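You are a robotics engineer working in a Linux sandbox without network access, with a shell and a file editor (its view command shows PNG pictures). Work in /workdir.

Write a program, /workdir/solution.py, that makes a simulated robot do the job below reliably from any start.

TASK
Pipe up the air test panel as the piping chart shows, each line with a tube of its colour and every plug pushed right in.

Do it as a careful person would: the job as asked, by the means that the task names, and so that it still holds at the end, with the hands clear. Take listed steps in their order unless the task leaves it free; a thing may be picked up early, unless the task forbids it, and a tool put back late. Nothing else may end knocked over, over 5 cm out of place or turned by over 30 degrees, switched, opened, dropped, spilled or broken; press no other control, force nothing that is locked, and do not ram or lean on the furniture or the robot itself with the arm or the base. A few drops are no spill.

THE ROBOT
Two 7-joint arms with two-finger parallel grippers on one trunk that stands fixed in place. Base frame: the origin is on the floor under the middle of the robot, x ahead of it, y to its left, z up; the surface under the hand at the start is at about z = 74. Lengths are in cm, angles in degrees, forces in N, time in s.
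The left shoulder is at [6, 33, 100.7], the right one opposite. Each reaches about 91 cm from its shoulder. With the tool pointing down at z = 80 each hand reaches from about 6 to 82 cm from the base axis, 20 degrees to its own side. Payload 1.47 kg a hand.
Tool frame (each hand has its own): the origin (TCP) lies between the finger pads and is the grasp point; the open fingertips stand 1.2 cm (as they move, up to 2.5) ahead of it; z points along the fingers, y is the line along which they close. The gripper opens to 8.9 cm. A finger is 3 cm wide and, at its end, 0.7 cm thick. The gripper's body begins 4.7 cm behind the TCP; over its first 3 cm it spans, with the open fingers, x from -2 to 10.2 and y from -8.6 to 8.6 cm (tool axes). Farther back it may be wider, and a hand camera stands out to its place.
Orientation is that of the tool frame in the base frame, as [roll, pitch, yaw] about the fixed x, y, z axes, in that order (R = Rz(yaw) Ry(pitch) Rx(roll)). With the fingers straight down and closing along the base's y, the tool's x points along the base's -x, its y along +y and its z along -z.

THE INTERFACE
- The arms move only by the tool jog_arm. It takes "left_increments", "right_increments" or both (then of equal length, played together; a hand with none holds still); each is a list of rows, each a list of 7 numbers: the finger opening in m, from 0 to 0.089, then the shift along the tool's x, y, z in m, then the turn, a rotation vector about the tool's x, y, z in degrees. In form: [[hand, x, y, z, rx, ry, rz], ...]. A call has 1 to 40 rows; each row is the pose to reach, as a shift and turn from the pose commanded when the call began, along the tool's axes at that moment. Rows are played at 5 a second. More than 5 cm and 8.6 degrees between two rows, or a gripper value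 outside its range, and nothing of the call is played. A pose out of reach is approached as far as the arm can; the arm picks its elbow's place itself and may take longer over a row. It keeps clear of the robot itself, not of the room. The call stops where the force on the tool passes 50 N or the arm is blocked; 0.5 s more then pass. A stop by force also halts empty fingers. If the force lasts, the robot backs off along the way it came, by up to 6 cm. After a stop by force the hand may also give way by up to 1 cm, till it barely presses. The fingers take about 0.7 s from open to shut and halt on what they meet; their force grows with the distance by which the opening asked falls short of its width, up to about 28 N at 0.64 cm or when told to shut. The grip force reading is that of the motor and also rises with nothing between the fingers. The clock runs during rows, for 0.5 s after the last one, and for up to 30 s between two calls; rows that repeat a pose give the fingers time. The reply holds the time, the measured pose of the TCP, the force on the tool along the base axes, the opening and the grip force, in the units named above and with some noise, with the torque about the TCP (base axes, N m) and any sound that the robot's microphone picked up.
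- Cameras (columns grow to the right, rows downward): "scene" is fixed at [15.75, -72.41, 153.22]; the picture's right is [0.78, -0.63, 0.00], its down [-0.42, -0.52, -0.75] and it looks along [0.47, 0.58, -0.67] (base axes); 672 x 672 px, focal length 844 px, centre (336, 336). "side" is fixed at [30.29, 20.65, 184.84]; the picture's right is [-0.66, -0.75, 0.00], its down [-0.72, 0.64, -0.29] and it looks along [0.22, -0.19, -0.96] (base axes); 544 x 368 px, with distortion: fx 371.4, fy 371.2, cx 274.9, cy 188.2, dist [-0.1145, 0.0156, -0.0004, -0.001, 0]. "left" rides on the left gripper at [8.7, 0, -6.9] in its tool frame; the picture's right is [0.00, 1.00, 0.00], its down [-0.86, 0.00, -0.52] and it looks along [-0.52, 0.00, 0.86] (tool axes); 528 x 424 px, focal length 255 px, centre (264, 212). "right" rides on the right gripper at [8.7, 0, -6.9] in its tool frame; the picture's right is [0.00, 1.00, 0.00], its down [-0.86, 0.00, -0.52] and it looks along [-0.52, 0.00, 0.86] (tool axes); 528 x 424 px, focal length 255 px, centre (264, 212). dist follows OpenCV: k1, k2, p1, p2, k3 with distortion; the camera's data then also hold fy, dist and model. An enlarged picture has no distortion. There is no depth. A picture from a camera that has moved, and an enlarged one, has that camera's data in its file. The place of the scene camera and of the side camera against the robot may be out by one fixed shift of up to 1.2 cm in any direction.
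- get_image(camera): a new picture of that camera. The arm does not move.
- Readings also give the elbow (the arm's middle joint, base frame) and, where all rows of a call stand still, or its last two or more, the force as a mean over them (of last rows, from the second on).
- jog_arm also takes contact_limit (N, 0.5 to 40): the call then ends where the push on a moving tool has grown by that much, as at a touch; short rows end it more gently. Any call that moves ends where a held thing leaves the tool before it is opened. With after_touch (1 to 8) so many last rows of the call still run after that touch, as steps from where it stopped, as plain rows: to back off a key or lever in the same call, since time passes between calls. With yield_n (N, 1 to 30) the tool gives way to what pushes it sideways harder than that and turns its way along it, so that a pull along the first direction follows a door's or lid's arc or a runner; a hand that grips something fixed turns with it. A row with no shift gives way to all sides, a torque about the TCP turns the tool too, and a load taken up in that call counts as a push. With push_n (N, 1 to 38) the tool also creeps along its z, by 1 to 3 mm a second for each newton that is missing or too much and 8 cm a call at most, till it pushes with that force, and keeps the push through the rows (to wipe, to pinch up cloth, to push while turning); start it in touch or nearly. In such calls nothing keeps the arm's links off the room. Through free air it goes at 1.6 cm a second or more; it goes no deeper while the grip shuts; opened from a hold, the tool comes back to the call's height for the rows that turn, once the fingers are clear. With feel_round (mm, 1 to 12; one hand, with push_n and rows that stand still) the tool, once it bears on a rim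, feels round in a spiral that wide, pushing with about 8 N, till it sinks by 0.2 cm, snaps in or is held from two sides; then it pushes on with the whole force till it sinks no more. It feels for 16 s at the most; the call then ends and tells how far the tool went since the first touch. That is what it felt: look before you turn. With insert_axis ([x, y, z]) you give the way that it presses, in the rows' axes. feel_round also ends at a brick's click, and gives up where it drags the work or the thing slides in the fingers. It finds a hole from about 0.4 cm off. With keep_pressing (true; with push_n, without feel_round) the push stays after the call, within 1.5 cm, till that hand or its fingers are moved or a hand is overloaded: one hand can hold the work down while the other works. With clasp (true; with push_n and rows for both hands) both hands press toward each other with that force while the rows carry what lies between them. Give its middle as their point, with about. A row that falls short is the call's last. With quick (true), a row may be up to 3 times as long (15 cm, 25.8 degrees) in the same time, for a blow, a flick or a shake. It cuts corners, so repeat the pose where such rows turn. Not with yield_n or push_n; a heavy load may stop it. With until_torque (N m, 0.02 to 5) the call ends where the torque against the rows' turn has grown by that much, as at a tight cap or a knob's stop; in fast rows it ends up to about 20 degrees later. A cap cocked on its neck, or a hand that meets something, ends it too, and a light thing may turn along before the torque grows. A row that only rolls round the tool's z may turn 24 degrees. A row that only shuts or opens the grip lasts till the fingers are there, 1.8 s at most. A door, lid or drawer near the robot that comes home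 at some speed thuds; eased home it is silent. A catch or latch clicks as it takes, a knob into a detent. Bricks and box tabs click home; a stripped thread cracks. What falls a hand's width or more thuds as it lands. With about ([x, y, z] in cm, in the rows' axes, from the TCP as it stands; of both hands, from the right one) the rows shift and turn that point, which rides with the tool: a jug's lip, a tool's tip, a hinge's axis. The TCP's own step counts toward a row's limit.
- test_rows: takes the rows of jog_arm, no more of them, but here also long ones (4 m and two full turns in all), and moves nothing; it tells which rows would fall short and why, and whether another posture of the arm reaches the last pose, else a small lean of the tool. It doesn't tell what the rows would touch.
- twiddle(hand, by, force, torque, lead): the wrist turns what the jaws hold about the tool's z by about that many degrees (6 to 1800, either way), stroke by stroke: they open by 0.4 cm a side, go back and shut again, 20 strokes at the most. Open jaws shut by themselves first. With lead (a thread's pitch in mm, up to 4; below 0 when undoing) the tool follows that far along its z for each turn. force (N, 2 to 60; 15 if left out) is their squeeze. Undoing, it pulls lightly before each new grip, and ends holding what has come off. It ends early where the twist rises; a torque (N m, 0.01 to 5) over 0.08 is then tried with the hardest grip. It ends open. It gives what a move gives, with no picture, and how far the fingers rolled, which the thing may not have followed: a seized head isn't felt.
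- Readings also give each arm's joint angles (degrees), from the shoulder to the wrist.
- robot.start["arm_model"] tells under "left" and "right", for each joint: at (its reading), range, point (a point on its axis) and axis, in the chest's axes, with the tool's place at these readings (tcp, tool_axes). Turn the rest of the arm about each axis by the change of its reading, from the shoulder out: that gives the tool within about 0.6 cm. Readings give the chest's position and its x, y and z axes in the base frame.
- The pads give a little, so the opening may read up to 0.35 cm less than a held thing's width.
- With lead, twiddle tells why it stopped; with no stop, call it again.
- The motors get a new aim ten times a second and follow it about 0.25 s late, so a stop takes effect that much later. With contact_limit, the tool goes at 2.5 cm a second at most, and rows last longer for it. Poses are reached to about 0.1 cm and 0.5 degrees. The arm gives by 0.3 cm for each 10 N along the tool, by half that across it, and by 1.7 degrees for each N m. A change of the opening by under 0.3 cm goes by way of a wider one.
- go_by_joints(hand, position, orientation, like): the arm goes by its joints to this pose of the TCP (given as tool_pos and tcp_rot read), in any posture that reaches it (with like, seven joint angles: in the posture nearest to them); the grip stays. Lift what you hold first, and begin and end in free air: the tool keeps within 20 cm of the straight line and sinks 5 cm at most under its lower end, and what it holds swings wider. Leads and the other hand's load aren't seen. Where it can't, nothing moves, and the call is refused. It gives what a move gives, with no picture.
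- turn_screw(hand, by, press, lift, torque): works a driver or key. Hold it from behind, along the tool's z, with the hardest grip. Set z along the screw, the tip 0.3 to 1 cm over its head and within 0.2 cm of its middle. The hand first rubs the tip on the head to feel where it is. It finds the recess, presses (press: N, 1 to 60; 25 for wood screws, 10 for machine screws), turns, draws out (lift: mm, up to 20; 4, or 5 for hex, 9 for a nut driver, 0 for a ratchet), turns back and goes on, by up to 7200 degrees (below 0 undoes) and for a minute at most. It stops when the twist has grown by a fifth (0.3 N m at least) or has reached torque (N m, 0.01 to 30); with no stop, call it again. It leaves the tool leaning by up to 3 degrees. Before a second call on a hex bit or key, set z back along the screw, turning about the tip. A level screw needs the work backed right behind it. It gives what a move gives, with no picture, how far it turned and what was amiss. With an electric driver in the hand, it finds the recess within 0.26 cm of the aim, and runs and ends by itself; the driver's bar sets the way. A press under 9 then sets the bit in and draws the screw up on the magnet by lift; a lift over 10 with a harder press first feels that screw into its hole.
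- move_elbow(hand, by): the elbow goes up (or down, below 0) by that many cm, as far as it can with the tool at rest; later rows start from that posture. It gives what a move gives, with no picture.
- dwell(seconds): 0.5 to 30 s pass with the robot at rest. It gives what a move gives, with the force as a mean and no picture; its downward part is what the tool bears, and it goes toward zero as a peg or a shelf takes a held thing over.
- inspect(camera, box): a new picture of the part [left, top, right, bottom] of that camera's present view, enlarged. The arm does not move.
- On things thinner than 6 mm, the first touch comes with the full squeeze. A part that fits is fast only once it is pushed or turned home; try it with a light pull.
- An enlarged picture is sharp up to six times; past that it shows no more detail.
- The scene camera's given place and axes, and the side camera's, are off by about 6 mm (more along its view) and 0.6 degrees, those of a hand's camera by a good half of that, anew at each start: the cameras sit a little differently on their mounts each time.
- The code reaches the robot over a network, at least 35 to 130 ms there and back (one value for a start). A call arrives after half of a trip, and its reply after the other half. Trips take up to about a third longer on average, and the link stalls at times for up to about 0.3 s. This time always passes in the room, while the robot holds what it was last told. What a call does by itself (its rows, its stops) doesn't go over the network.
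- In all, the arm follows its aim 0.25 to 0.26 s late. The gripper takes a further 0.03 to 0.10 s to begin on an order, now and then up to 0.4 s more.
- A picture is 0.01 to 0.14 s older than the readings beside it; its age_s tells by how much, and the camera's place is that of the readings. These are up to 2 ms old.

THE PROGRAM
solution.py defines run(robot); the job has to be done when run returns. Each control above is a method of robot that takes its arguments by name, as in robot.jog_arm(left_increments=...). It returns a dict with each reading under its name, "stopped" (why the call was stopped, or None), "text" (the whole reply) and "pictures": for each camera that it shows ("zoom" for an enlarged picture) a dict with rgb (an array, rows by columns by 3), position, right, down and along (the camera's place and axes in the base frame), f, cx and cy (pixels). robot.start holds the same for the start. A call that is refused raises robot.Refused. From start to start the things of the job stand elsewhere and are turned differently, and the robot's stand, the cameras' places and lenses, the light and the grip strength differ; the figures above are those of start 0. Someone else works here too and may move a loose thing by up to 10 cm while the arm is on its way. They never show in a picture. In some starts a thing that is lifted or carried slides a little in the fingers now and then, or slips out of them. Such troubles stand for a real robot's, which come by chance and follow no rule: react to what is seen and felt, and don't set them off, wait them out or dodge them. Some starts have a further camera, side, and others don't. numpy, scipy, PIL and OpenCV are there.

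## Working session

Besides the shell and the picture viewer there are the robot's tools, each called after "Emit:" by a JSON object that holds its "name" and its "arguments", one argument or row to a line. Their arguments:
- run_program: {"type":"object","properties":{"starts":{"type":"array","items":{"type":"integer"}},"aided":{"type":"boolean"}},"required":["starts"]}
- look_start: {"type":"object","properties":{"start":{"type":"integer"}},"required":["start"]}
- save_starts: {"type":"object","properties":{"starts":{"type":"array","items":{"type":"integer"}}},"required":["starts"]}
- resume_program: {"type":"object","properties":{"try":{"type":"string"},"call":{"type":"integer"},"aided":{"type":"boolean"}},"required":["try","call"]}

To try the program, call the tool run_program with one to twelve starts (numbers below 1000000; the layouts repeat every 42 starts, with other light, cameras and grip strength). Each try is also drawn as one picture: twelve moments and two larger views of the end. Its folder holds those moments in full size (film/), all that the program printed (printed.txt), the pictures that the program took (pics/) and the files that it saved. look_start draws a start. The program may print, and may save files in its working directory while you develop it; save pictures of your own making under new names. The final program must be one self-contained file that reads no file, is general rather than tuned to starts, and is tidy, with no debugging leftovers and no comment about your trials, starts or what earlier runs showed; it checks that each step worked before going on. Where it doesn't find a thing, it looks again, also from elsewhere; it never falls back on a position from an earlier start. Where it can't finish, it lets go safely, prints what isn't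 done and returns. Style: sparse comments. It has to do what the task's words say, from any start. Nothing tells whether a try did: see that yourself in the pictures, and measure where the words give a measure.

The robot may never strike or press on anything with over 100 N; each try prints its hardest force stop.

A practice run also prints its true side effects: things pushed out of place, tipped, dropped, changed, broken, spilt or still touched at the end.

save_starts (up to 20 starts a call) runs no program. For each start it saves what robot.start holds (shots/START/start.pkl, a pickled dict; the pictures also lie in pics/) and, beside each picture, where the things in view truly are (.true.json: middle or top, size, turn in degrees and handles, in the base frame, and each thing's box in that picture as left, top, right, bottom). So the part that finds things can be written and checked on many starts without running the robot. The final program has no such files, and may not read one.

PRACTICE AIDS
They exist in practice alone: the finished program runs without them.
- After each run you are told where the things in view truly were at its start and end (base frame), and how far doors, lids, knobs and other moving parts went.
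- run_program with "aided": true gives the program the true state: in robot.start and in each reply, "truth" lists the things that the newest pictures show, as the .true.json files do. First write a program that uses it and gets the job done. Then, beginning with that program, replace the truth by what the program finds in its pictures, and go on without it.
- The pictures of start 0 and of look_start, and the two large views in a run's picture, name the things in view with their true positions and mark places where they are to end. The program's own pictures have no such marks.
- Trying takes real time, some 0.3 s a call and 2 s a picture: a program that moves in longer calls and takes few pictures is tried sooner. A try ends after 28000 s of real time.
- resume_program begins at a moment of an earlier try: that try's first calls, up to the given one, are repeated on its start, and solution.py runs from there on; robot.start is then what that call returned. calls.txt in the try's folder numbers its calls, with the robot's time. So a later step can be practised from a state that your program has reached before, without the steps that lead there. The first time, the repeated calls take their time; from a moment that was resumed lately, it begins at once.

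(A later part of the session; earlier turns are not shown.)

```bash
cd /workdir && sed -n 420,860p solution.py
```

```text
def locate_panel(hands):
    """Finds the ports, and calibrates the hand cameras on them while the hands turn round."""
    panel = None
    for x, y, z, tilt in ((44, 19, 100, 15), (42, 25, 95, 25), (48, 16, 104, 5)):
        for hand in hands:
            hand.move(vec(x, hand.sign * y - 4, z), attitude(0, tilt, 180), opening=WIDE_OPEN)
        panel = find_row([hand.picture([left, 60, left + 280, 285]) for hand in hands for left in (0, 248)])
        if panel:
            break
    else:
        raise Stuck("the panel was not found")

    sightings = []

    def sight(hand, along, zoom):
        view = hand.look_at(panel.before(along, 0, PORT_HEIGHT), zoom)
        seen = {name: measure_ring(view, panel.port(name)) for name in PORTS}
        seen = {name: pixel for name, pixel in seen.items() if pixel is not None}
        if seen:
            sightings.append((hand, view, list(seen), np.array(list(seen.values()))))

    def sight_from(stations, roll):
        for hand in hands:
            for outward, back, height, tilt, zoom in stations:
                along = 24 - outward if hand.sign > 0 else 58 + outward
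                pose = hand.camera_pose(panel.before(along, back, height), attitude(panel.yaw, tilt, roll))
                if norm(turn_of(hand.rot.T @ pose[1])) > 90:
                    hand.travel(vec(min(pose[0][0], 50), pose[0][1] + 6 * hand.sign, panel.table + 24),
                                attitude())
                hand.move(*pose, hold=2)
                sight(hand, along, zoom)

    sight_from(((0, 19, 15, 25, 1.5), (0, 15, 25, 0, 1.7)), 180)
    for stations in (((0, 11, 22, 45, 1.5), (12, 11, 19, 50, 1.4)),
                     ((6, 13, 22, 50, 1.5), (16, 12, 23, 45, 1.6))):
        sight_from(stations, 0)
        if sightings:
            panel, miss = adjust(panel, hands, sightings)
            if miss < 0.03 and all(sum(s[0] is hand and len(s[2]) > 1 for s in sightings) >= 4 for hand in hands):
                return panel
    if len(sightings) < 5:
        raise Stuck("the ports could not be measured")
    return panel


# ---------------------------------------------------------------- tubes and plugs

def colour_maps(view, panel):
    """How much each pixel looks like each tube colour, judged against the bare table round it."""
    size = view.rgb.shape[1::-1]
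    rgb = cv2.GaussianBlur(view.rgb.astype(np.float32), (0, 0), 0.7) + 6
    small = np.log(cv2.resize(rgb, None, fx=0.25, fy=0.25, interpolation=cv2.INTER_AREA))
    spots = view.on_level(4 * mesh(range(small.shape[0]), range(small.shape[1]))[..., ::-1] + 2, panel.table)
    on_table = panel.on_table(spots)
    if not on_table.any():
        return np.zeros(rgb.shape[:2] + (len(MATERIALS),), np.float32)
    shades = small[on_table]
    usual = np.median(shades[shades.mean(1) > np.percentile(shades.mean(1), 70) - 0.6], 0)
    scale = view.f / (view.place[2] - panel.table)
    table = usual
    for darker, lighter in ((0.5, 0.3), (0.25, 0.2), (0.15, 0.12)):
        off = small - table
        bare = (on_table & (np.ptp(off, axis=-1) < 0.09) & (off.mean(-1) > -darker)
                & (off.mean(-1) < lighter)).astype(np.float32)
        table = ((cv2.GaussianBlur(small * bare[..., None], (0, 0), 0.6 * scale) + 0.003 * usual)
                 / (cv2.GaussianBlur(bare, (0, 0), 0.6 * scale)[..., None] + 0.003))
    r, g, b = np.moveaxis(rgb / np.exp(cv2.resize(table, size)), -1, 0)
    blue = ramp(b - r, 0.3, 0.6) * ramp(b / r, 1.4, 1.8)
    redder = r * b / g ** 2
    red = ramp(r - g, 0.25, 0.55) * ramp(redder, 1.05, 1.35)
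    yellow = ramp((r + g) / 2 - b, 0.18, 0.42) * ramp(g - b, 0.06, 0.15) * ramp(redder, 1.35, 1.05)
    plain = 1 - np.maximum(blue, np.maximum(red, yellow))
    white = ramp(b * b / r, 1.25, 1.65) * ramp(r, 0.8, 1.0) * plain
    # Unlike a shadow, black plastic has none of the table's tint.
    untinted = ramp(g - 6 * np.clip(b - g, -1, 0.15 * g), 0.65, 0.3) * ramp(b - r, 0.3, 0.2)
    black = ramp(g, 0.95, 0.45) * untinted
    black = np.minimum(cv2.morphologyEx(black, cv2.MORPH_CLOSE, disc(0.3 * scale)), untinted)
    plain *= cv2.resize(on_table.astype(np.float32), size)
    black, metal = (cv2.morphologyEx(image * plain, cv2.MORPH_OPEN, disc(0.16 * scale))
                    for image in (black, untinted))
    return np.stack([black, white, blue, red, yellow, metal], -1).astype(np.float32)


class Plug:
    """pose holds the middle of the sleeve, and the yaw and pitch of the way the plug points."""

    def __init__(self, colour, pose, likeness=1.0, port=None):
        self.colour, self.likeness, self.port = colour, likeness, port
        self.mate = self.tube = None
        self.place(pose)

    def place(self, pose):
        self.pose = pose
        self.middle, self.yaw, self.pitch = pose[:3], wrap(pose[3]), pose[4]
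        self.axes = heading_axes(self.yaw, self.pitch)

    def point(self, ahead):
        return self.middle + ahead * self.axes[:, 0]

    def right_of_mate(self, ahead):
        across = self.mate.point(ahead) - self.point(ahead)
        return across @ (self.axes[:, 1] + self.mate.axes[:, 1]) > 0

    def is_right_end(self):
        """Whether this end's leg is the right one at the tube's bend; None if that cannot be told."""
        x, y, _ = (self.tube - self.tube[0]).T
        area = (y[:-1] @ x[1:] - x[:-1] @ y[1:]) / 2
        if not self.mate:
            return area > 0 if abs(area) > 30 else None
        traced = norm((self.tube[-1] - self.mate.middle)[:2]) < 4
        return area > 0 if traced and abs(area) > 65 else self.right_of_mate(-0.75 * LEG)

    def crosses_mate(self):
        return bool(self.mate) and self.is_right_end() != self.right_of_mate(REAR)

    def lies_under_mate(self, cloud):
        """Tells by the heights of the tube's points which of two crossed legs is the lower one."""
        legs = []
        for end in (self, self.mate):
            x, y, _ = ((cloud - end.middle) @ heading_axes(end.yaw)).T
            legs.append((abs(y) < 0.4) & (x < REAR - 0.3) & (x > -10))
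        own, other = (cloud[leg & ~(legs[0] & legs[1]), 2] for leg in legs)
        rise = own.mean() - other.mean() if len(own) and len(other) else 0
        return rise < 0.02 * (self.pitch - self.mate.pitch)

    def overlaps(self, other):
        ahead, aside, _ = (other.middle - self.middle) @ self.axes
        return abs(ahead) < 1.8 and abs(aside) < 1.0


def plug_frames(view, poses):
    """For each pose, rows: along the plug, across it as the view shows it, and toward the camera."""
    axis = direction(poses[:, 3], poses[:, 4])
    across = unit(np.cross(axis, poses[:, :3] - view.place))
    return np.stack([axis, across, np.cross(axis, across)], 1)


def plug_pixels(view, poses, spots):
    """For each pose, the pixels that show these (ahead, across) spots on and beside the plug."""
    ahead, aside = spots.reshape(-1, 2).T
    radius = np.interp(ahead, [REAR - 0.4, REAR - 0.1, SLEEVE + 0.4, SLEEVE + 0.7],
                       [TUBE_R, SLEEVE_R, SLEEVE_R, STEM_R])
    local = np.stack([ahead, aside, np.sqrt(np.maximum(radius ** 2 - aside ** 2, 0))], -1)
    return view.project(poses[:, None, :3] + local @ plug_frames(view, poses)).reshape((-1,) + spots.shape)


def plug_likeness(view, colour, poses):
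    """About 1 where a plug lies in plain view, and 0.5 or less where there is none."""
    own = view.maps[colour]

    def seen(image, ahead, across):
        return sample(image, plug_pixels(view, poses, mesh(ahead, across)))

    def share(image, ahead, across):
        return seen(image, ahead, across).mean((1, 2))

    along = np.linspace(0.2 - SLEEVE, SLEEVE - 0.2, 6)
    allowed = np.maximum(own, 0.6 * view.covers[colour])
    tube = seen(allowed, [-2.2, -2.7, -3.3, -3.9], [-0.2, 0, 0.2]).max(2).mean(1)
    return (share(allowed, along, [-0.5, -0.3, 0, 0.3, 0.5])
            - 0.4 * share(own, along, [-0.95, 0.95])
            - 0.2 * share(own, [1.7, 2.1], [-0.6, 0.6])
            - 0.15 * share(own, [-1.5], [-0.45, 0, 0.45])
            - 0.15 * share(own, [-2.0, -2.4], [-0.6, 0.6])
            - 0.15 * share(own, [3.3, 3.7], [-0.15, 0.15])
            - (0.1 if colour == "white" else 0.4) * share(own, [1.8, 2.2, 2.6], [-0.2, 0, 0.2])
            - 0.3 * (1 - tube))


def fit_lying(view, plug):
    """Fits the sleeve's outline in one view, taking the plug to lie flat on the table."""
    spots = mesh(np.arange(-1.65, 1.7, 0.1), np.arange(-1.05, 1.1, 0.1)).reshape(-1, 2)
    inside = np.minimum(SLEEVE - abs(spots[:, 0]), SLEEVE_R - abs(spots[:, 1]))
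    weights = inside * np.exp(-(inside / 0.22) ** 2)
    weights /= np.where(weights > 0, weights[weights > 0].sum(), -weights[weights < 0].sum())
    image = np.maximum(view.maps[plug.colour], 0.4 * view.covers[plug.colour])
    pose = climb(lambda poses: sample(image, plug_pixels(view, poses, spots)) @ weights,
                 plug.pose, np.diag([0.15, 0.15, 0, 4, 0])[[0, 1, 3]])
    return Plug(plug.colour, pose, plug_likeness(view, plug.colour, pose[None])[0])


def plug_edges():
    """Rows: a point on an edge, the way across that edge, and the way that an end face there looks."""
    edges = []
    for first, last, radius in ((0.2 - SLEEVE, SLEEVE - 0.2, SLEEVE_R), (SLEEVE + 0.35, TIP - 0.2, STEM_R)):
        for ahead, side in product(np.arange(first, last + 0.01, 0.2), (-1, 1)):
            edges.append((ahead, side * radius, 0.03 * radius, 0, 1, 0))
    for ahead, radius, facing, angles in (
            (REAR, COLLAR_R, -1, (-55, -40, 40, 55)), (-SLEEVE, COLLAR_R, 0, range(-45, 46, 15)),
            (SLEEVE, SLEEVE_R - 0.07, 1, (-60, -50, -40, 40, 50, 60)), (SLEEVE, STEM_R, 0, range(-40, 41, 20)),
            (TIP, STEM_R - 0.07, 1, range(-40, 41, 20))):
        edges += [(ahead, radius * np.sin(a), radius * np.cos(a), 1, 0, facing) for a in np.radians(angles)]
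    return np.array(edges)


def edge_score(view, near, width, cover=None):
    """A function that tells for plug poses how sharply their edges show in this view."""
    image = cv2.GaussianBlur(np.log(view.rgb.astype(np.float32) + 40), (0, 0), 0.7 * width * view.f / view.depth(near))
    edges = plug_edges()

    def score(poses):
        frames = plug_frames(view, poses)
        camera_ahead = ((view.place - poses[:, :3]) * frames[:, 0]).sum(-1)
        local = np.repeat(edges[None, :, :3], len(poses), 0)
        local[..., 2] *= np.where((camera_ahead[:, None] - edges[:, 0]) * edges[:, 5] > 0, -1, 1)
        points, across = poses[:, None, :3] + local @ frames, width * edges[:, 3:5] @ frames[:, :2]
        pixels = view.project(np.array([points + across, points - across]))
        step = norm(np.subtract(*sample(image, pixels)))
        hidden = 0 if cover is None else sample(cover, pixels).max(0)
        return ((1 - hidden) * step / (step + 0.25) + 0.35 * hidden).mean(1)

    return score


def lowest_point(poses):
    slope = np.sin(np.radians(poses[..., 4]))
    return poses[..., 2] + np.minimum(-SLEEVE * abs(slope) - SLEEVE_R, TIP * slope - STEM_R)


class Sight:
    """What some views show of the table in front of the panel."""

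    def __init__(self, views, panel, covers=COLOURS[2:]):
        self.views, self.panel = views, panel
        for view in views:
            maps = colour_maps(view, panel)
            view.maps = {name: maps[..., k].copy() for k, name in enumerate(MATERIALS)}
            view.covers = {colour: np.max([view.maps[other] for other in covers if other != colour], 0)
                           for colour in COLOURS}
            view.maps["any"] = maps.max(-1)

    def best_view(self, points, near=None):
        """For each point, the number of the view that shows it from most nearly above it (or near), or -1."""
        near = points if near is None else near
        away = np.array([np.where(view.shows(points, 2), norm((near - view.place)[..., :2]), np.inf)
                         for view in self.views])
        return np.where(np.isfinite(away.min(0)), away.argmin(0), -1)

    def view_of(self, point):
        return self.views[self.best_view(point)]

    def share(self, name, points, unseen=0.0, near=None):
        best, out = self.best_view(points, near), np.full(points.shape[:-1], unseen, np.float32)
        for k, view in enumerate(self.views):
            if (best == k).any():
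                out[best == k] = sample(view.maps[name], view.project(points[best == k]))
        return out

    def pass_over(self, points, radius, views, colour=None):
        """From now on takes what runs through these points, or what has this colour there, for mere cover."""
        for view in views:
            near = np.zeros_like(view.maps["any"])
            width = 2 * radius * view.f / view.depth(points[0])
            cv2.polylines(near, [view.project(points).astype(np.int32)], False, 1, int(width) + 2)
            mask = near * cv2.morphologyEx(view.maps[colour], cv2.MORPH_CLOSE, disc(width / 3)) if colour else near
            for name in MATERIALS:
                view.maps[name] *= 1 - (near if name in (colour, "metal") else mask)
            for name in COLOURS:
                view.covers[name] = np.maximum(view.covers[name], mask)

    def plugs(self, colour):
        """What looks like a loose plug of this colour, likeliest first."""
        panel = self.panel
        grid = panel.before(*mesh(np.arange(WALL + 1, 100, 0.2), np.arange(-1, TABLE_DEPTH + 2, 0.2)).T, SLEEVE_R)
        core = cv2.filter2D(self.share(colour, grid), -1, disc(3) / disc(3).sum())
        tried = mesh([-0.35, 0, 0.35], [-0.35, 0, 0.35], [0], np.arange(0, 360, 12), [0]).reshape(-1, 5)
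        guesses = []
        while core.max() > 0.35 and len(guesses) < 110:
            row, column = np.unravel_index(core.argmax(), core.shape)
            cv2.circle(core, (int(column), int(row)), 4, 0, -1)
            poses = np.r_[grid[row, column], 0, 0] + tried
            likeness = plug_likeness(self.view_of(grid[row, column]), colour, poses)
            guesses.append(Plug(colour, poses[likeness.argmax()], likeness.max()))
        found, kept = [], []
        for guess in sorted(guesses, key=lambda plug: -plug.likeness)[:20]:
            if guess.likeness > 0.3 and not any(guess.overlaps(plug) and plug.likeness > 0.75 for plug in found):
                found.append(fit_lying(self.view_of(guess.middle), guess))
        for plug in sorted(found, key=lambda plug: -plug.likeness):
            if plug.likeness > 0.35 and not any(plug.overlaps(other) for other in kept):
                kept.append(plug)
        return kept

    def trace(self, plug, others, height=TUBE_R):
        """Follows the plug's tube: its likeliest course, and a (cost, points) to each other plug."""
        def tube_end(end):
            view = self.views[self.best_view(end.point(REAR), plug.middle)]
            return view.on_level(view.project(end.point(REAR - 0.2)), self.panel.table + height)

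        step, bends = 0.7, vec(0, -5, 5, -12, 12, -20, 20, -30, 30, -45, 45)
        ends = [tube_end(other) for other in others]
        paths, yaws, costs = tube_end(plug)[None, None], vec(plug.yaw + 180), vec(0)
        routes, course = [(np.inf, None)] * len(others), None
        for length in np.arange(step, TUBE_LENGTH * 1.25, step):
            parents = np.repeat(np.arange(len(yaws)), len(bends))
            ease = np.interp(abs(length - TUBE_LENGTH / 2), (5, 9), (60, 30))
            costs = (costs[:, None] + (bends / ease) ** 2).ravel()
            yaws = (yaws[:, None] + bends).ravel()
            points = paths[parents, -1] + step * direction(yaws)
            hidden = np.maximum(self.share("any", points, near=plug.middle), self.panel.local(points)[1] > TABLE_DEPTH)
            costs += ramp(self.share(plug.colour, points, near=plug.middle), 0.8, 0.1) * (1 - 0.7 * hidden)
            order = np.argsort(costs)
            cells = np.round(np.c_[points[order, :2] / 0.25, yaws[order] / 8]) @ vec(1e6, 1e3, 1)
            keep = order[np.sort(np.unique(cells, return_index=True)[1])][:200]
            paths = np.concatenate([paths[parents[keep]], points[keep, None]], 1)
            doubled = (norm(paths[:, :-3] - paths[:, -1:]) < 0.6).any(1)
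            yaws, costs = yaws[keep], costs[keep] + 0.6 * doubled
            if length < 10 or (length < TUBE_LENGTH and costs[0] < 8 and self.panel.on_table(paths[0, -1])):
                course = paths[0]
            for k, (other, end) in enumerate(zip(others, ends)):
                total = (costs + (norm(paths[:, -1] - end) / 0.8) ** 2 + (wrap(yaws - other.yaw) / 40) ** 2
                         + ((length - TUBE_LENGTH) / 4) ** 2)
                if total.min() < routes[k][0]:
                    routes[k] = total.min(), paths[total.argmin()]
        return course, routes

    def pair_up(self, plugs):
        """Tells each plug its tube and, where the tube can be followed all the way, its mate."""
        links = []
        for plug in plugs:
            others = [other for other in plugs if other is not plug]
            plug.tube, routes = self.trace(plug, others)
            links += [(cost - 10 * (plug.likeness + other.likeness), plug, other, path)
                      for other, (cost, path) in zip(others, routes) if cost < 15]
        for _, plug, other, path in sorted(links, key=lambda link: link[0]):
            if not plug.mate and not other.mate:
                plug.mate, plug.tube = other, path
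                other.mate, other.tube = plug, path[::-1]

    def locate(self, plug, eye):
        """Measures in these close views a plug that lies somewhere on the line of sight from eye."""
        table = self.panel.table

        def sunk(poses):
            return np.maximum(table - 0.25 - lowest_point(poses), 0)

        def likeness(poses):
            each = np.sort([plug_likeness(view, plug.colour, poses) for view in self.views], 0)
            return vec(0.2, 0.35, 0.45) @ each - sunk(poses)

        ray = (eye - plug.middle) / (eye - plug.middle)[2]
        tried = mesh([-0.3, 0, 0.3], [-0.3, 0, 0.3], np.arange(0, 6.1, 0.4), [-12, 0, 12, 168, 180, 192],
                     [-36, -18, 0, 18]).reshape(-1, 5)
        tried[:, :2] += np.outer(tried[:, 2], ray[:2])
        pose = climb(likeness, plug.pose + tried[likeness(plug.pose + tried).argmax()],
                     np.diag([0.15, 0.15, 0.3, 5, 8]))
        covers = [cv2.dilate(cv2.morphologyEx(view.covers[plug.colour], cv2.MORPH_OPEN, disc(5)), disc(2))
                  for view in self.views]
        steps = np.diag([0.08, 0.08, 0.2, 2, 5])
        tried = pose + mesh([0], [0], range(-3, 4), [0], range(-4, 5)).reshape(-1, 5) @ steps
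        for fineness in (1, 0.5):
            scores = [edge_score(view, pose[:3], 0.09 * fineness, cover) for view, cover in zip(self.views, covers)]

            def sharpness(poses):
                return sum(score(poses) for score in scores) - sunk(poses)

            pose = climb(sharpness, tried[sharpness(tried).argmax()], steps * fineness)
            tried = pose[None]
        plug.likeness = likeness(tried)[0]
        pose[4] *= abs(pose[4]) > 4
        if lowest_point(pose) < table + 0.2:
            pose[2] += table - lowest_point(pose)
        plug.place(pose)

    def standing_out(self, plug):
        """How far a plug that should be seated stands out of its port, or None if it is not there."""
        outs = np.arange(-0.2, 1.7, 0.04)
        poses = plug.pose - np.outer(outs, [*plug.axes[:, 0], 0, 0])
        spots = mesh(np.arange(0.2 - SLEEVE, 0.9, 0.2), [-0.45, 0, 0.45])
        filled = np.min([sample(view.maps[plug.colour], plug_pixels(view, poses, spots)).mean((1, 2))
                         for view in self.views], 0)
        sharpness = np.mean([edge_score(view, plug.middle, 0.06)(poses) for view in self.views], 0)
        best = (sharpness + 0.2 * filled).argmax()
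        return outs[best] if filled[best] > 0.4 else None

    def clouds(self):
        """By material, points on what the first view shows, at the heights where the others agree."""
        top, *others = self.views
        pixels = mesh(*(np.arange(2, size, 4) for size in top.rgb.shape[:2]))[..., ::-1]
        heights = np.r_[np.arange(0.3, 2, 0.2), np.arange(2.2, 8.5, 0.3)]
        points = np.array([top.on_level(pixels, self.panel.table + height) for height in heights])
        spots = [view.project(points) for view in others]
        clouds = {}
        for name in MATERIALS:
            own = sample(top.maps[name], pixels)
            agreed = own * sum(sample(view.maps[name], at, 0.5) for view, at in zip(others, spots))
            best = (gaussian_filter(agreed, (0.7, 2.5, 2.5)) - 0.2 * ramp(heights, 1, 3)[:, None, None]).argmax(0)
            clouds[name] = np.take_along_axis(points, best[None, ..., None], 0)[0][own > 0.5]
        return clouds


# ---------------------------------------------------------------- what is in the way

class Line:
    """A line of the chart, with its ports from left to right."""

    def __init__(self, panel, colour, *ports):
        self.panel, self.colour, self.ports = panel, colour, ports
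        self.left, self.right = (PORTS[port] for port in ports)
        self.filled, self.rests, self.failed, self.lower_end = [], [], [], None
        half, angles = (self.right - self.left) / 2, np.linspace(0, np.pi, 60)
        depth = np.sqrt((TUBE_LENGTH / 2) ** 2 - (1.15 * half) ** 2)
        self.arch = panel.before(self.left + half - half * np.cos(angles), 3 + depth * np.sin(angles), ARCH_HEIGHT)

    @property
    def done(self):
        return len(self.filled) == 2

    def encloses(self, points):
        """Whether these points lie between the panel and the line's tube, once that is piped."""
        along, back, _ = self.panel.local(points)
        arch_along, arch_back, _ = self.panel.local(self.arch)
        return back < np.interp(along, np.sort(arch_along), arch_back, -np.inf, -np.inf)

    def seated(self, port):
        pose = np.r_[self.panel.before(PORTS[port], SLEEVE, PORT_HEIGHT), self.panel.yaw, 0]
        return Plug(self.colour, pose, port=port)


class Move:
    """A loose plug and the port that it is to go into."""

    # Ways to lay a hanging tube down, as (along, back, turn) from its first port toward its second:
    # the held plug high up, the held plug low down, and the free plug as it comes to lie.
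    LAYS = (((9, 7, 10), (8, 11, 60), (15, 14.5, 68)),
            ((8, 3, -15), (12, 8, 5), (16.5, 11, 52)),
            ((1.5, 3, -50), (7, 5, 0), (13.5, 7.2, 38)))

    def __init__(self, plug, line, port):
        self.plug, self.line, self.port = plug, line, port
        self.side = 1 if port == line.ports[1] else -1
        self.first, self.pinned, self.lay = not line.filled, False, 0
        self.kink = self.side * wrap(plug.yaw - bearing(plug.middle - plug.tube[:28][-1]))

    def landings(self):
        """For each way to lay the tube, points along the plug at its free end."""
        panel = self.line.panel
        along, back, turn = np.transpose([lies for *_, lies in self.LAYS])
        middles = panel.before(PORTS[self.port] - self.side * along, back, 0)
        return middles[:, None] + direction(panel.yaw + self.side * turn)[:, None] * vec(-1.5, 0, 1.5)[:, None]
```

```bash
cd /workdir && sed -n 860,1280p solution.py
```

```text
        return middles[:, None] + direction(panel.yaw + self.side * turn)[:, None] * vec(-1.5, 0, 1.5)[:, None]


class Plan:
    """What lies on the table and what hangs over it, as points."""

    # Corners of the fingers, their linkage and the camera, in the tool frame.
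    HULL = np.concatenate([mesh(x, y, [z]).reshape(-1, 3) for x, y, z in (
        ((-1.5, 1.5), (-2.3, 2.3), FINGER_REACH), ((-1.5, 1.5), (-3.6, 3.6), -1.5),
        ((-2, 2), (-6.6, 0, 6.6), -4.2), ((-4, 4), (-7, 7), -7), ((6, 8, 10.2), (-3, 3), -4.7))])

    def __init__(self, sight, lines):
        self.sight, self.panel = sight, sight.panel
        self.done = [line for line in lines if line.done]
        self.looks = []
        traced = []
        for line in self.done:
            left, right = (line.seated(port) for port in line.ports)
            cost, path = sight.trace(left, [right], ARCH_HEIGHT)[1][0]
            if cost < 15:
                line.arch = path
                traced.append(line)
        for line in traced:
            sight.pass_over(line.arch, TUBE_R, [sight.view_of(line.arch[0])], line.colour)
        seated = [line.seated(port) for line in lines for port in line.filled]
        for plug in seated:
            sight.pass_over(np.array([plug.point(SLEEVE), plug.point(REAR + SLEEVE_R)]), SLEEVE_R, sight.views)
        self.stubs = np.reshape([plug.point(ahead) for plug in seated for ahead in np.arange(-6, 1.1, 0.5)], (-1, 3))
        self.fixed = np.concatenate([self.stubs] + [line.arch for line in self.done])
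        grid = self.panel.before(*mesh(np.arange(WALL + 1, 100, 0.25), np.arange(0, TABLE_DEPTH, 0.25)).T, 0.5)
        self.clouds = {name: np.concatenate([grid[sight.share(name, grid) > 0.5]]
                                            + [line.arch for line in self.done if line.colour == name] * 4)
                       for name in MATERIALS}

    def add_look(self, close, centre):
        self.looks.append(centre)
        for name, new in close.clouds().items():
            old = self.clouds[name]
            new = new[self.panel.local(new)[1] > 0]
            self.clouds[name] = np.r_[old[norm((old - centre)[:, :2]) > 8], new[norm((new - centre)[:, :2]) < 8]]

    def looked_at(self, point):
        return any(norm((point - centre)[:2]) < 5.5 for centre in self.looks)

    def clutter(self):
        return np.concatenate(list(self.clouds.values()))

    def onto_tube(self, colour, point):
        """The middle of the tube of this colour next to a point, or None."""
        cloud = self.clouds[colour]
        for radius in (1.3, 0.7):
            near = cloud[norm((cloud - point)[:, :2]) < radius]
            if len(near) < 5:
                return None
            point = vec(*near[:, :2].mean(0), np.median(near[:, 2]))
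        return point

    def leg(self, plug):
        """Points along the plug's half of its tube. Under its seated mate, that is the lower half."""
        halves = [[self.onto_tube(plug.colour, point) for point in tube[:32]] for tube in (plug.tube, plug.tube[::-1])]
        pairs = islice(zip(*halves), 6, 22)
        rises = [own[2] - other[2] for own, other in pairs if own is not None and other is not None]
        beneath = plug.mate and plug.mate.port and norm(plug.middle + 4 * UP - plug.mate.middle) < 3.5
        return halves[bool(beneath and rises and np.mean(rises) > 0.5)]

    def burden(self, plug, colour):
        """About how many tubes of another colour lie over the plug's; those near the plug count for more."""
        points = np.linspace(plug.tube[:-1], plug.tube[1:], 3, endpoint=False)
        weights = 1 + 3 * ramp(np.arange(points.shape[1]), 16, 6)
        return (colour != plug.colour) * ramp(self.sight.share(colour, points), 0.4, 0.8).mean(0) @ weights

    def astray(self, line, points):
        """Whether a tube would have to pass round one that is piped beside its own ports to get here."""
        return sum(other.encloses(points) for other in self.done if other.right < line.left or other.left > line.right)

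    def allows(self, hand, pos, rot):
        """Whether the hand can be here, clear of the panel, of the wall and of what is plugged in."""
        along, back, height = self.panel.local(pos + self.HULL @ rot.T)
        zones = [along < WALL + 2, back < -14, back < -3.2, back < -0.7, back < 0.3]
        skyline = np.select(zones, [99, 40, 11.8, 7.4, 6], -1)
        x, y, z = ((self.stubs - pos) @ rot).T
        give = 1.2 * np.maximum(self.panel.local(self.stubs)[1] - 3, 0) - 0.6
        width = np.interp(z, (-4.2, -1.5, FINGER_REACH), (6.6, 3.6, 2.3))
        pressed = (abs(x) < 2) & (abs(y) < width - give) & (z < FINGER_REACH + SLEEVE_R)
        return hand.reaches(pos, rot) and (height > skyline).all() and not pressed.any()


# ---------------------------------------------------------------- where to take hold

class Grip:
    """A way to take hold of a plug by its sleeve, its stem or its tube, so far ahead of its middle."""

    HOVER = 1.7
    SIDESTEPS = mesh(np.arange(-5, 5.1, 0.5), np.arange(-5, 5.1, 0.5), [0]).reshape(-1, 3)

    def __init__(self, plan, hand, part, ahead, point, yaw, tilt=0.0, pitch=0.0):
        self.hand, self.part, self.ahead, self.point, self.yaw, self.tilt = hand, part, ahead, point, yaw, tilt
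        self.radius = RADII[part]
        self.rot = attitude(yaw, tilt + pitch)
        self.entry, self.target, self.rest, self.hoist = np.zeros(3), None, None, 0.0

        depth = 0.65 + 0.02 * abs(pitch) if part == "sleeve" else 1.0
        around = (plan.clutter() - point) @ heading_axes(yaw)
        around = around[(norm(around[:, :2]) < 8) & (around[:, 2] > -depth - 0.15)]
        lean = 0.6 * np.tan(np.radians(tilt)) * np.maximum(around[:, 2], 0)
        around[:, 0] -= np.clip(around[:, 0], -lean, 0)
        self.overhead = around[around[:, 2] > 2.5]
        beside = around[(around[:, 2] <= 2.5) & (abs(around[:, 0]) < FINGER_HALF_WIDTH + 0.1), 1]
        gaps = np.outer([1, -1], beside) - self.radius
        rooms = vec(*(np.sort(np.r_[gap[gap > 0.3], 2, 2, 2])[2] - 0.05 for gap in gaps))
        left, right = np.clip(rooms - FINGER_THICK - 0.15, 0.2, 0.75)
        self.opening = 2 * self.radius + left + right
        self.cost = 12 * np.maximum(FINGER_THICK + 0.3 - rooms, 0).sum() + 0.3 * (1.5 - left - right)

        rise = FINGER_HALF_WIDTH * np.sin(np.radians(tilt))
        ends = point + heading_axes(yaw, pitch) @ vec(0, (left - right) / 2, rise - depth)
        ends[2] = max(ends[2], plan.panel.table + 0.1 + FINGER_HALF_WIDTH * abs(self.rot[2, 0]))
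        self.pos, self.depth = ends - FINGER_REACH * self.rot[:, 2], point[2] - ends[2]
        self.cost += (abs(yaw) / 200 + tilt / 50 + hand.stretch(self.pos, self.rot)
                      + 2 * ramp(-hand.sign * point[1], 0, 25))
        if abs(yaw) > MOST_YAW or not plan.allows(hand, self.pos, self.rot):
            self.cost = np.inf

    def find_entry(self, plan):
        """Finds where fingers and plug can pass between the tubes that hang overhead."""
        x, y, _ = np.moveaxis(self.overhead - self.SIDESTEPS[:, None], -1, 0)
        hit = (abs(x) < FINGER_HALF_WIDTH + 0.5) & (abs(y) < self.radius + FINGER_THICK + 0.3)
        if self.part == "sleeve":
            hit |= (x > 0) & (x < TIP + 0.5 - self.ahead) & (abs(y) < STEM_R + 0.4)
        steps = norm(self.SIDESTEPS)
        costs = 0.6 * steps + 3 * ramp(steps, 1.5, 3) + 12 * ramp(hit.sum(1), 1, 12)
        for k in np.argsort(costs)[:60]:
            self.entry = heading_axes(self.yaw) @ self.SIDESTEPS[k]
            if plan.allows(self.hand, self.pos + self.entry + self.HOVER * UP, self.rot):
                self.cost += costs[k]
                return
        self.cost = np.inf


def cheapest(grips, finish, failed):
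    """The best of some grips, to whose costs finish adds, or None."""
    best, least = None, np.inf
    for grip in grips:
        grip.cost += 3 * sum(norm((grip.point - spot)[:2]) < 1.5 for spot in failed) ** 2
    for grip in sorted(grips, key=lambda grip: grip.cost)[:40]:
        if grip.cost < least:
            finish(grip)
        if grip.cost < least:
            best, least = grip, grip.cost
    return best


def direct_grip(plan, hands, move):
    """The best grip with which the plug can be plugged in."""
    plug, panel, grips = move.plug, plan.panel, []
    for hand, tilt, (ahead, cost) in product(hands, (TILT, 22.0, 30.0), ((-0.3, 0), (-0.8, 0.6))):
        if hand.reaches(panel.port(move.port) + vec(-2, 0, 2), attitude(panel.yaw, tilt)):
            ahead += 0.02 * (tilt - TILT)
            grips.append(Grip(plan, hand, "sleeve", ahead, plug.point(ahead), plug.yaw, tilt, plug.pitch))
            grips[-1].cost += cost + 2 * ramp(-hand.sign * panel.port(move.port)[1], 0, 25)
            grips[-1].cost += 8 * move.pinned if move.first else 6 * plan.astray(move.line, plug.middle)
    return cheapest(grips, lambda grip: grip.find_entry(plan), move.line.failed)


def shifting_grip(plan, hands, move, unseen_cost):
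    """The best grip with which the plug can be drawn to a better place, with the pose to go to."""
    plug, grips = move.plug, []
    places = [(part, ahead, plug.point(ahead), plug.yaw) for part, ahead in (("sleeve", -0.3), ("stem", 3.1))
              if plug.likeness >= 0.5]
    tube = plan.leg(plug)
    for k in range(2, len(tube) - 2, 2):
        if all(point is not None for point in tube[k - 2:k + 3]):
            heading = bearing(tube[k - 1] - tube[k + 2])
            places.append(("tube", REAR - 0.7 * k - 0.4, np.mean(tube[k - 1:k + 3], 0), heading))
    for (part, ahead, point, heading), hand, turn in product(places, hands, (0, 180)):
        for tilt in (0.0,) if part == "tube" else (0.0, TILT, 28.0):
            off_sleeve = (part == "stem" and not turn) * 0.012 * tilt * direction(heading)
            grip = Grip(plan, hand, part, ahead, point + off_sleeve, wrap(heading + turn), tilt)
            grip.cost += 0.1 * abs(ahead) + (0 if plan.looked_at(point) else unseen_cost)
            grip.cost += 4 * ramp(distance(plan.fixed, point), 3.5, 1.5)
            grips.append(grip)
    rests = Rests(plan, move)

    def finish(grip):
        grip.find_entry(plan)
        rests.aim(grip, grip.point + grip.entry)

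    return cheapest(grips, finish, move.line.failed)


class Rests:
    """Spots and headings in which a plug might be laid, and what speaks against each."""

    def __init__(self, plan, move):
        self.plan, self.plug, self.line = plan, move.plug, move.line
        self.on_top = move.first and move.plug.crosses_mate() and not move.pinned
        plug, panel = move.plug, plan.panel
        along, back, turn = mesh(np.arange(-6, 87, 1.5), np.arange(6, 22, 1.5), range(-75, 76, 15)).reshape(-1, 3).T
        self.spots, self.headings = panel.before(along, back, SLEEVE_R), panel.yaw + turn
        clutter = plan.clutter()
        own = np.r_[plug.tube[:20], [plug.point(ahead) for ahead in np.arange(REAR, TIP, 0.5)]]
        clutter = clutter[distance(own, clutter) > 0.9]
        body = self.spots + np.multiply.outer([-1.5, 0, 1.5], direction(self.headings))
        self.costs = (6 * ramp(distance(clutter, body).min(0), 3.5, 0.8) + abs(turn) / 90
                      + 5 * ramp(distance(plan.fixed, body).min(0), 4.5, 1.5)
                      + 4 * ramp(distance(plan.stubs, self.spots), 6, 3))
        for spot in move.line.rests + [plug.middle]:
            self.costs += 4 * (norm(self.spots - spot) < 2.5)
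        bends = self.spots - LEG * direction(self.headings)
        self.seated = None if move.first else move.line.seated(move.line.filled[0])
        if self.seated:
            # With one end plugged in, the tube springs back unless it is left close to its own shape.
            self.costs += 8 * ramp(norm((bends - self.seated.point(-LEG - 2))[:, :2]), 2.5, 8)
            self.costs += 6 * ramp(abs(-move.side * turn - 40), 15, 40) + 10 * plan.astray(move.line, self.spots)
        else:
            self.costs += norm(bends - plug.point(-LEG)) / 15 + sum(line.encloses(self.spots) for line in plan.done)
            self.costs += 3 * ramp(abs(along - 40), 39, 46)

    def crowding(self, grip):
        """The two ends of a tube part only where the held one is moved out to its own side."""
        plug, mate = self.plug, self.plug.mate
        if self.seated or not mate:
            return 0
        outward = unit(plug.axes[:, 1] + mate.axes[:, 1]) * (-1 if plug.is_right_end() else 1)
        return 6 * ramp((self.spots - mate.middle) @ outward, 5, 2.5) + 3 * (self.on_top and grip.part == "tube")

    def aim(self, grip, start):
        """Gives the grip the best pose to lay the plug down in, coming from start, and adds its cost."""
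        plan, plug = self.plan, self.plug
        turns = wrap(self.headings - plug.yaw)
        arm = grip.point - plug.middle
        goals = self.spots + norm(arm[:2]) * direction(bearing(arm) + turns)
        ways = np.linspace(start if start[2] < plan.panel.table + PORT_HEIGHT else goals, goals, 9)[1:]
        sideways = abs((self.spots - plug.middle) @ plug.axes[:, 1])
        backs = plan.panel.local(goals)[1]
        dragging = (norm(goals - start) / 8 + self.crowding(grip) + 0.5 * sideways * ramp(-grip.ahead, 5, 16)
                    + 12 * ramp(distance(plan.fixed, ways).min(0), 3, 1)
                    + 6 * ramp(backs, TABLE_DEPTH - 2, TABLE_DEPTH + 4))
        hoisting = 12 * ramp(distance(plan.fixed, goals), 5, 1) + 100 * (backs > 21)
        totals = self.costs + abs(turns) / 60 + 100 * (abs(grip.yaw + turns) > MOST_YAW)
        if self.seated:
            slack = TUBE_LENGTH - REAR + grip.ahead - norm(goals - self.seated.point(REAR))
            totals += 12 * ramp(slack, 4, 0)
            astray = plan.astray(self.line, plug.middle)
            dragging += 10 * astray
            hoisting += 100 * (astray <= plan.astray(self.line, grip.point))
        else:
            hoisting += 9
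        totals += np.minimum(dragging, hoisting)
        heights = np.where(hoisting < dragging, HANG_HEIGHT / (1 + bool(self.seated)), 3.5 * self.on_top)
        for k in np.argsort(totals)[:150]:
            rot = attitude(grip.yaw + turns[k], grip.tilt)
            pos = vec(*goals[k, :2], plan.panel.table + grip.radius + 0.1) + rot @ grip.rot.T @ (grip.pos - grip.point)
            pos[2] = max(pos[2], plan.panel.table + 0.3 - (plan.HULL @ rot[2]).min())
            if totals[k] < 100 and plan.allows(grip.hand, pos, rot):
                grip.target, grip.rest, grip.hoist = (pos, rot), self.spots[k], heights[k]
                grip.cost += totals[k]
                return
        grip.cost = np.inf


# ---------------------------------------------------------------- handling

class Setback(Exception):
    """A step did not work; it can be tried again after a new look."""


def take(grip):
    """Comes down beside any tubes overhead, pushes them aside, and closes on the part."""
    hand, hover = grip.hand, grip.pos + grip.HOVER * UP
    above = vec(*(hover + grip.entry)[:2], max(TABLE_Z + 11, hover[2] + 3))
    if norm(turn_of(hand.rot.T @ grip.rot)) > 60 or norm(hand.pos - above) > 25:
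        hand.travel(above + 5 * UP, grip.rot)
    if norm(grip.entry) or (norm(grip.overhead[:, :2]) < 4).sum() > 3:
        hand.move(above, grip.rot, opening=0.3)
        if hand.follow([(hover + grip.entry, grip.rot), (hover, grip.rot)], step=1.0, contact_limit=14):
            hand.move(opening=grip.opening)
    else:
        hand.follow([(above, grip.rot), (hover + 0.5 * UP, grip.rot)], opening=grip.opening)
    miss = (grip.pos - hand.pos) * vec(1, 1, 0)
    if hand.stopped or norm(miss) > 0.7:
        raise Setback("the hand did not reach the plug")
    hand.move(grip.pos + miss / 2, grip.rot, step=0.3, contact_limit=7, hold=2)
    if hand.stopped:
        hand.move(hand.pos + 0.05 * UP)
    high = hand.pos[2] - grip.pos[2]
    leeway = grip.depth - 0.3 if grip.part == "tube" else 0.45 * (hand.force[2] < 2)
    if high > max(leeway, 0.22):
        raise Setback("a finger landed on something")
    hand.pinch(2 * grip.radius - 0.35)
    check_hold(grip)
    if grip.part != "tube":
        hand.move(opening=0.0, hold=1, free=False)
    check_hold(grip)
    if grip.part != "tube" and high > 0.25 and hand.gap < 2 * grip.radius - 0.1:
        raise Setback("the grip is too shallow")


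def check_hold(grip):
    if not -0.3 < grip.hand.gap - 2 * grip.radius < 0.2:
        raise Setback("the fingers do not hold the " + grip.part)


def release(hand, guard=6):
    """Lets go and lifts the hand clear. The fingers stay narrow until they are above all tubes."""
    hand.move(opening=max(2.6, hand.gap), hold=2)
    hand.rebase()
    care = dict(step=1.5, **({"contact_limit": guard} if guard else {}))
    for _ in range(2):
        push = hand.force * vec(1, 1, 0)
        if guard and norm(push) > 0.9:  # a tube that leans on a finger would ride up with it
            hand.move(hand.pos + 1.5 * unit(push) + UP, hold=2, **care)
    for height, opening in ((TABLE_Z + 11, hand.opening), (TABLE_Z + 19, WIDE_OPEN)):
        for _ in range(4):
            if hand.move(vec(*hand.pos[:2], max(hand.pos[2], height)), opening=opening, **care):
                break
            hand.move(hand.pos + min(norm(hand.force), 3) * unit(hand.force), **care)


def lead(grip, poses, limit=8):
    """Carries what is held through these poses; False if its tube catches and a light tug does not free it."""
    hand = grip.hand
    for pose in poses:
        for _ in range(3):
            arrived = hand.move(*pose, step=1.0, contact_limit=limit)
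            check_hold(grip)
            if arrived or norm(hand.force) > limit - 2:
                break
        if not arrived:
            return False
    return True


def way_out(grip, lift=Grip.HOVER):
    hover = grip.pos + lift * UP
    return [(hover, grip.rot), (hover + grip.entry, grip.rot)]


def hoist(grip):
    """Lifts a loose tube out from among the others, and lowers it over its new place."""
    pos, rot = grip.target
    start, top = grip.pos + grip.entry, TABLE_Z + grip.hoist + FINGER_REACH
    if not lead(grip, way_out(grip) + [grip.hand.within_reach(vec(*start[:2], top), grip.rot)]):
        lead(grip, way_out(grip)[1:])
        return False
    return lead(grip, [grip.hand.within_reach(vec(*pos[:2], top), rot), (pos + 1.2 * UP, rot)])


def shift(grip):
    """Brings the plug to where it can be taken; False if it was stopped short."""
    pos, rot = grip.target
    arrived = hoist(grip) if grip.hoist else lead(grip, way_out(grip, 1.2) + [(pos + 1.2 * UP, rot)], limit=6)
    grip.hand.move(vec(*grip.hand.aim_pos[:2], pos[2]), step=0.4, contact_limit=5)
    release(grip.hand)
    return arrived


class Insertion:
    """Works a held plug into a port by feel."""

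    SEARCH = ((0, 0), (0, 0.3), (0, -0.3), (0, 0.6), (0, -0.6), (0.25, 0), (-0.25, 0), (0, 0.9), (0, -0.9))

    def __init__(self, panel, grip, plug, port):
        self.panel, self.grip, self.hand, self.mouth = panel, grip, grip.hand, panel.port(port)
        self.tip = (plug.point(TIP) - self.hand.pos) @ self.hand.rot * vec(1, 0, 1)
        self.rot = attitude(panel.yaw, grip.tilt)
        self.snaps = self.hand.heard.count("snap")

    def pose(self, along, back, height, tilt=None):
        """The tool pose that puts the plug's tip here."""
        rot = attitude(self.panel.yaw, tilt) if tilt else self.rot
        return self.panel.before(along, back, height) - rot @ self.tip, rot

    def offset(self):
        """The tip from the port's mouth: inward, left and up."""
        return (self.hand.pos + self.hand.rot @ self.tip - self.mouth) @ self.panel.axes

    def nudge(self, step):
        """Moves the aim a little, and returns the push on the plug."""
        hand = self.hand
        hand.move(hand.aim_pos + self.panel.axes @ step, step=0.3, hold=2, free=False)
        check_hold(self.grip)
        return -hand.force @ self.panel.inward

    def steer(self, depth, aside, gain):
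        return self.nudge((vec(depth, *aside) - self.offset()) * vec(1, gain, gain))

    def slide(self, by):
        """A step along the port that gives way to sideways force, and makes up for the arm's sag under load."""
        push, aside, up = self.hand.force @ self.panel.axes * vec(-1, 1, 1)
        return self.nudge(vec(by, aside / 50, up / 45 + 0.25 * by * ramp(abs(push), 2, 8)))

    def enter(self, aside):
        slack = self.steer(-0.35, aside, 1.0)
        for _ in range(3):
            if norm(self.offset()[1:] - aside) > 0.1 or self.offset()[0] > -0.1:
                slack = self.steer(-0.35, aside, 0.6)
        depth = self.offset()[0]
        for _ in range(5):
            push = self.steer(max(depth + 0.35, 0.3), aside, 0.4) - slack
            advance, depth = self.offset()[0] - depth, self.offset()[0]
            if depth > 0.65 or push > (12 if advance > 0.15 else 6.5):
                break
        return depth > (0.3 if advance > 0.12 else 0.55)

    def enter_near(self, aside):
        """Tries this spot, and then the one to which the port's rim pushes the plug."""
        if self.enter(aside):
            return True
        lean = self.hand.force @ self.panel.axes[:, 1]
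        return abs(lean) > 1.5 and self.enter(aside + vec(0.2 * np.sign(lean), 0))

    def snapped(self):
        return self.hand.heard.count("snap") > self.snaps

    def push_home(self):
        """Pushes till the plug snaps in, and tries it with a light pull."""
        for _ in range(9):
            push = self.slide(0.45)
            if push > (14 if self.snapped() else 24):
                break
```

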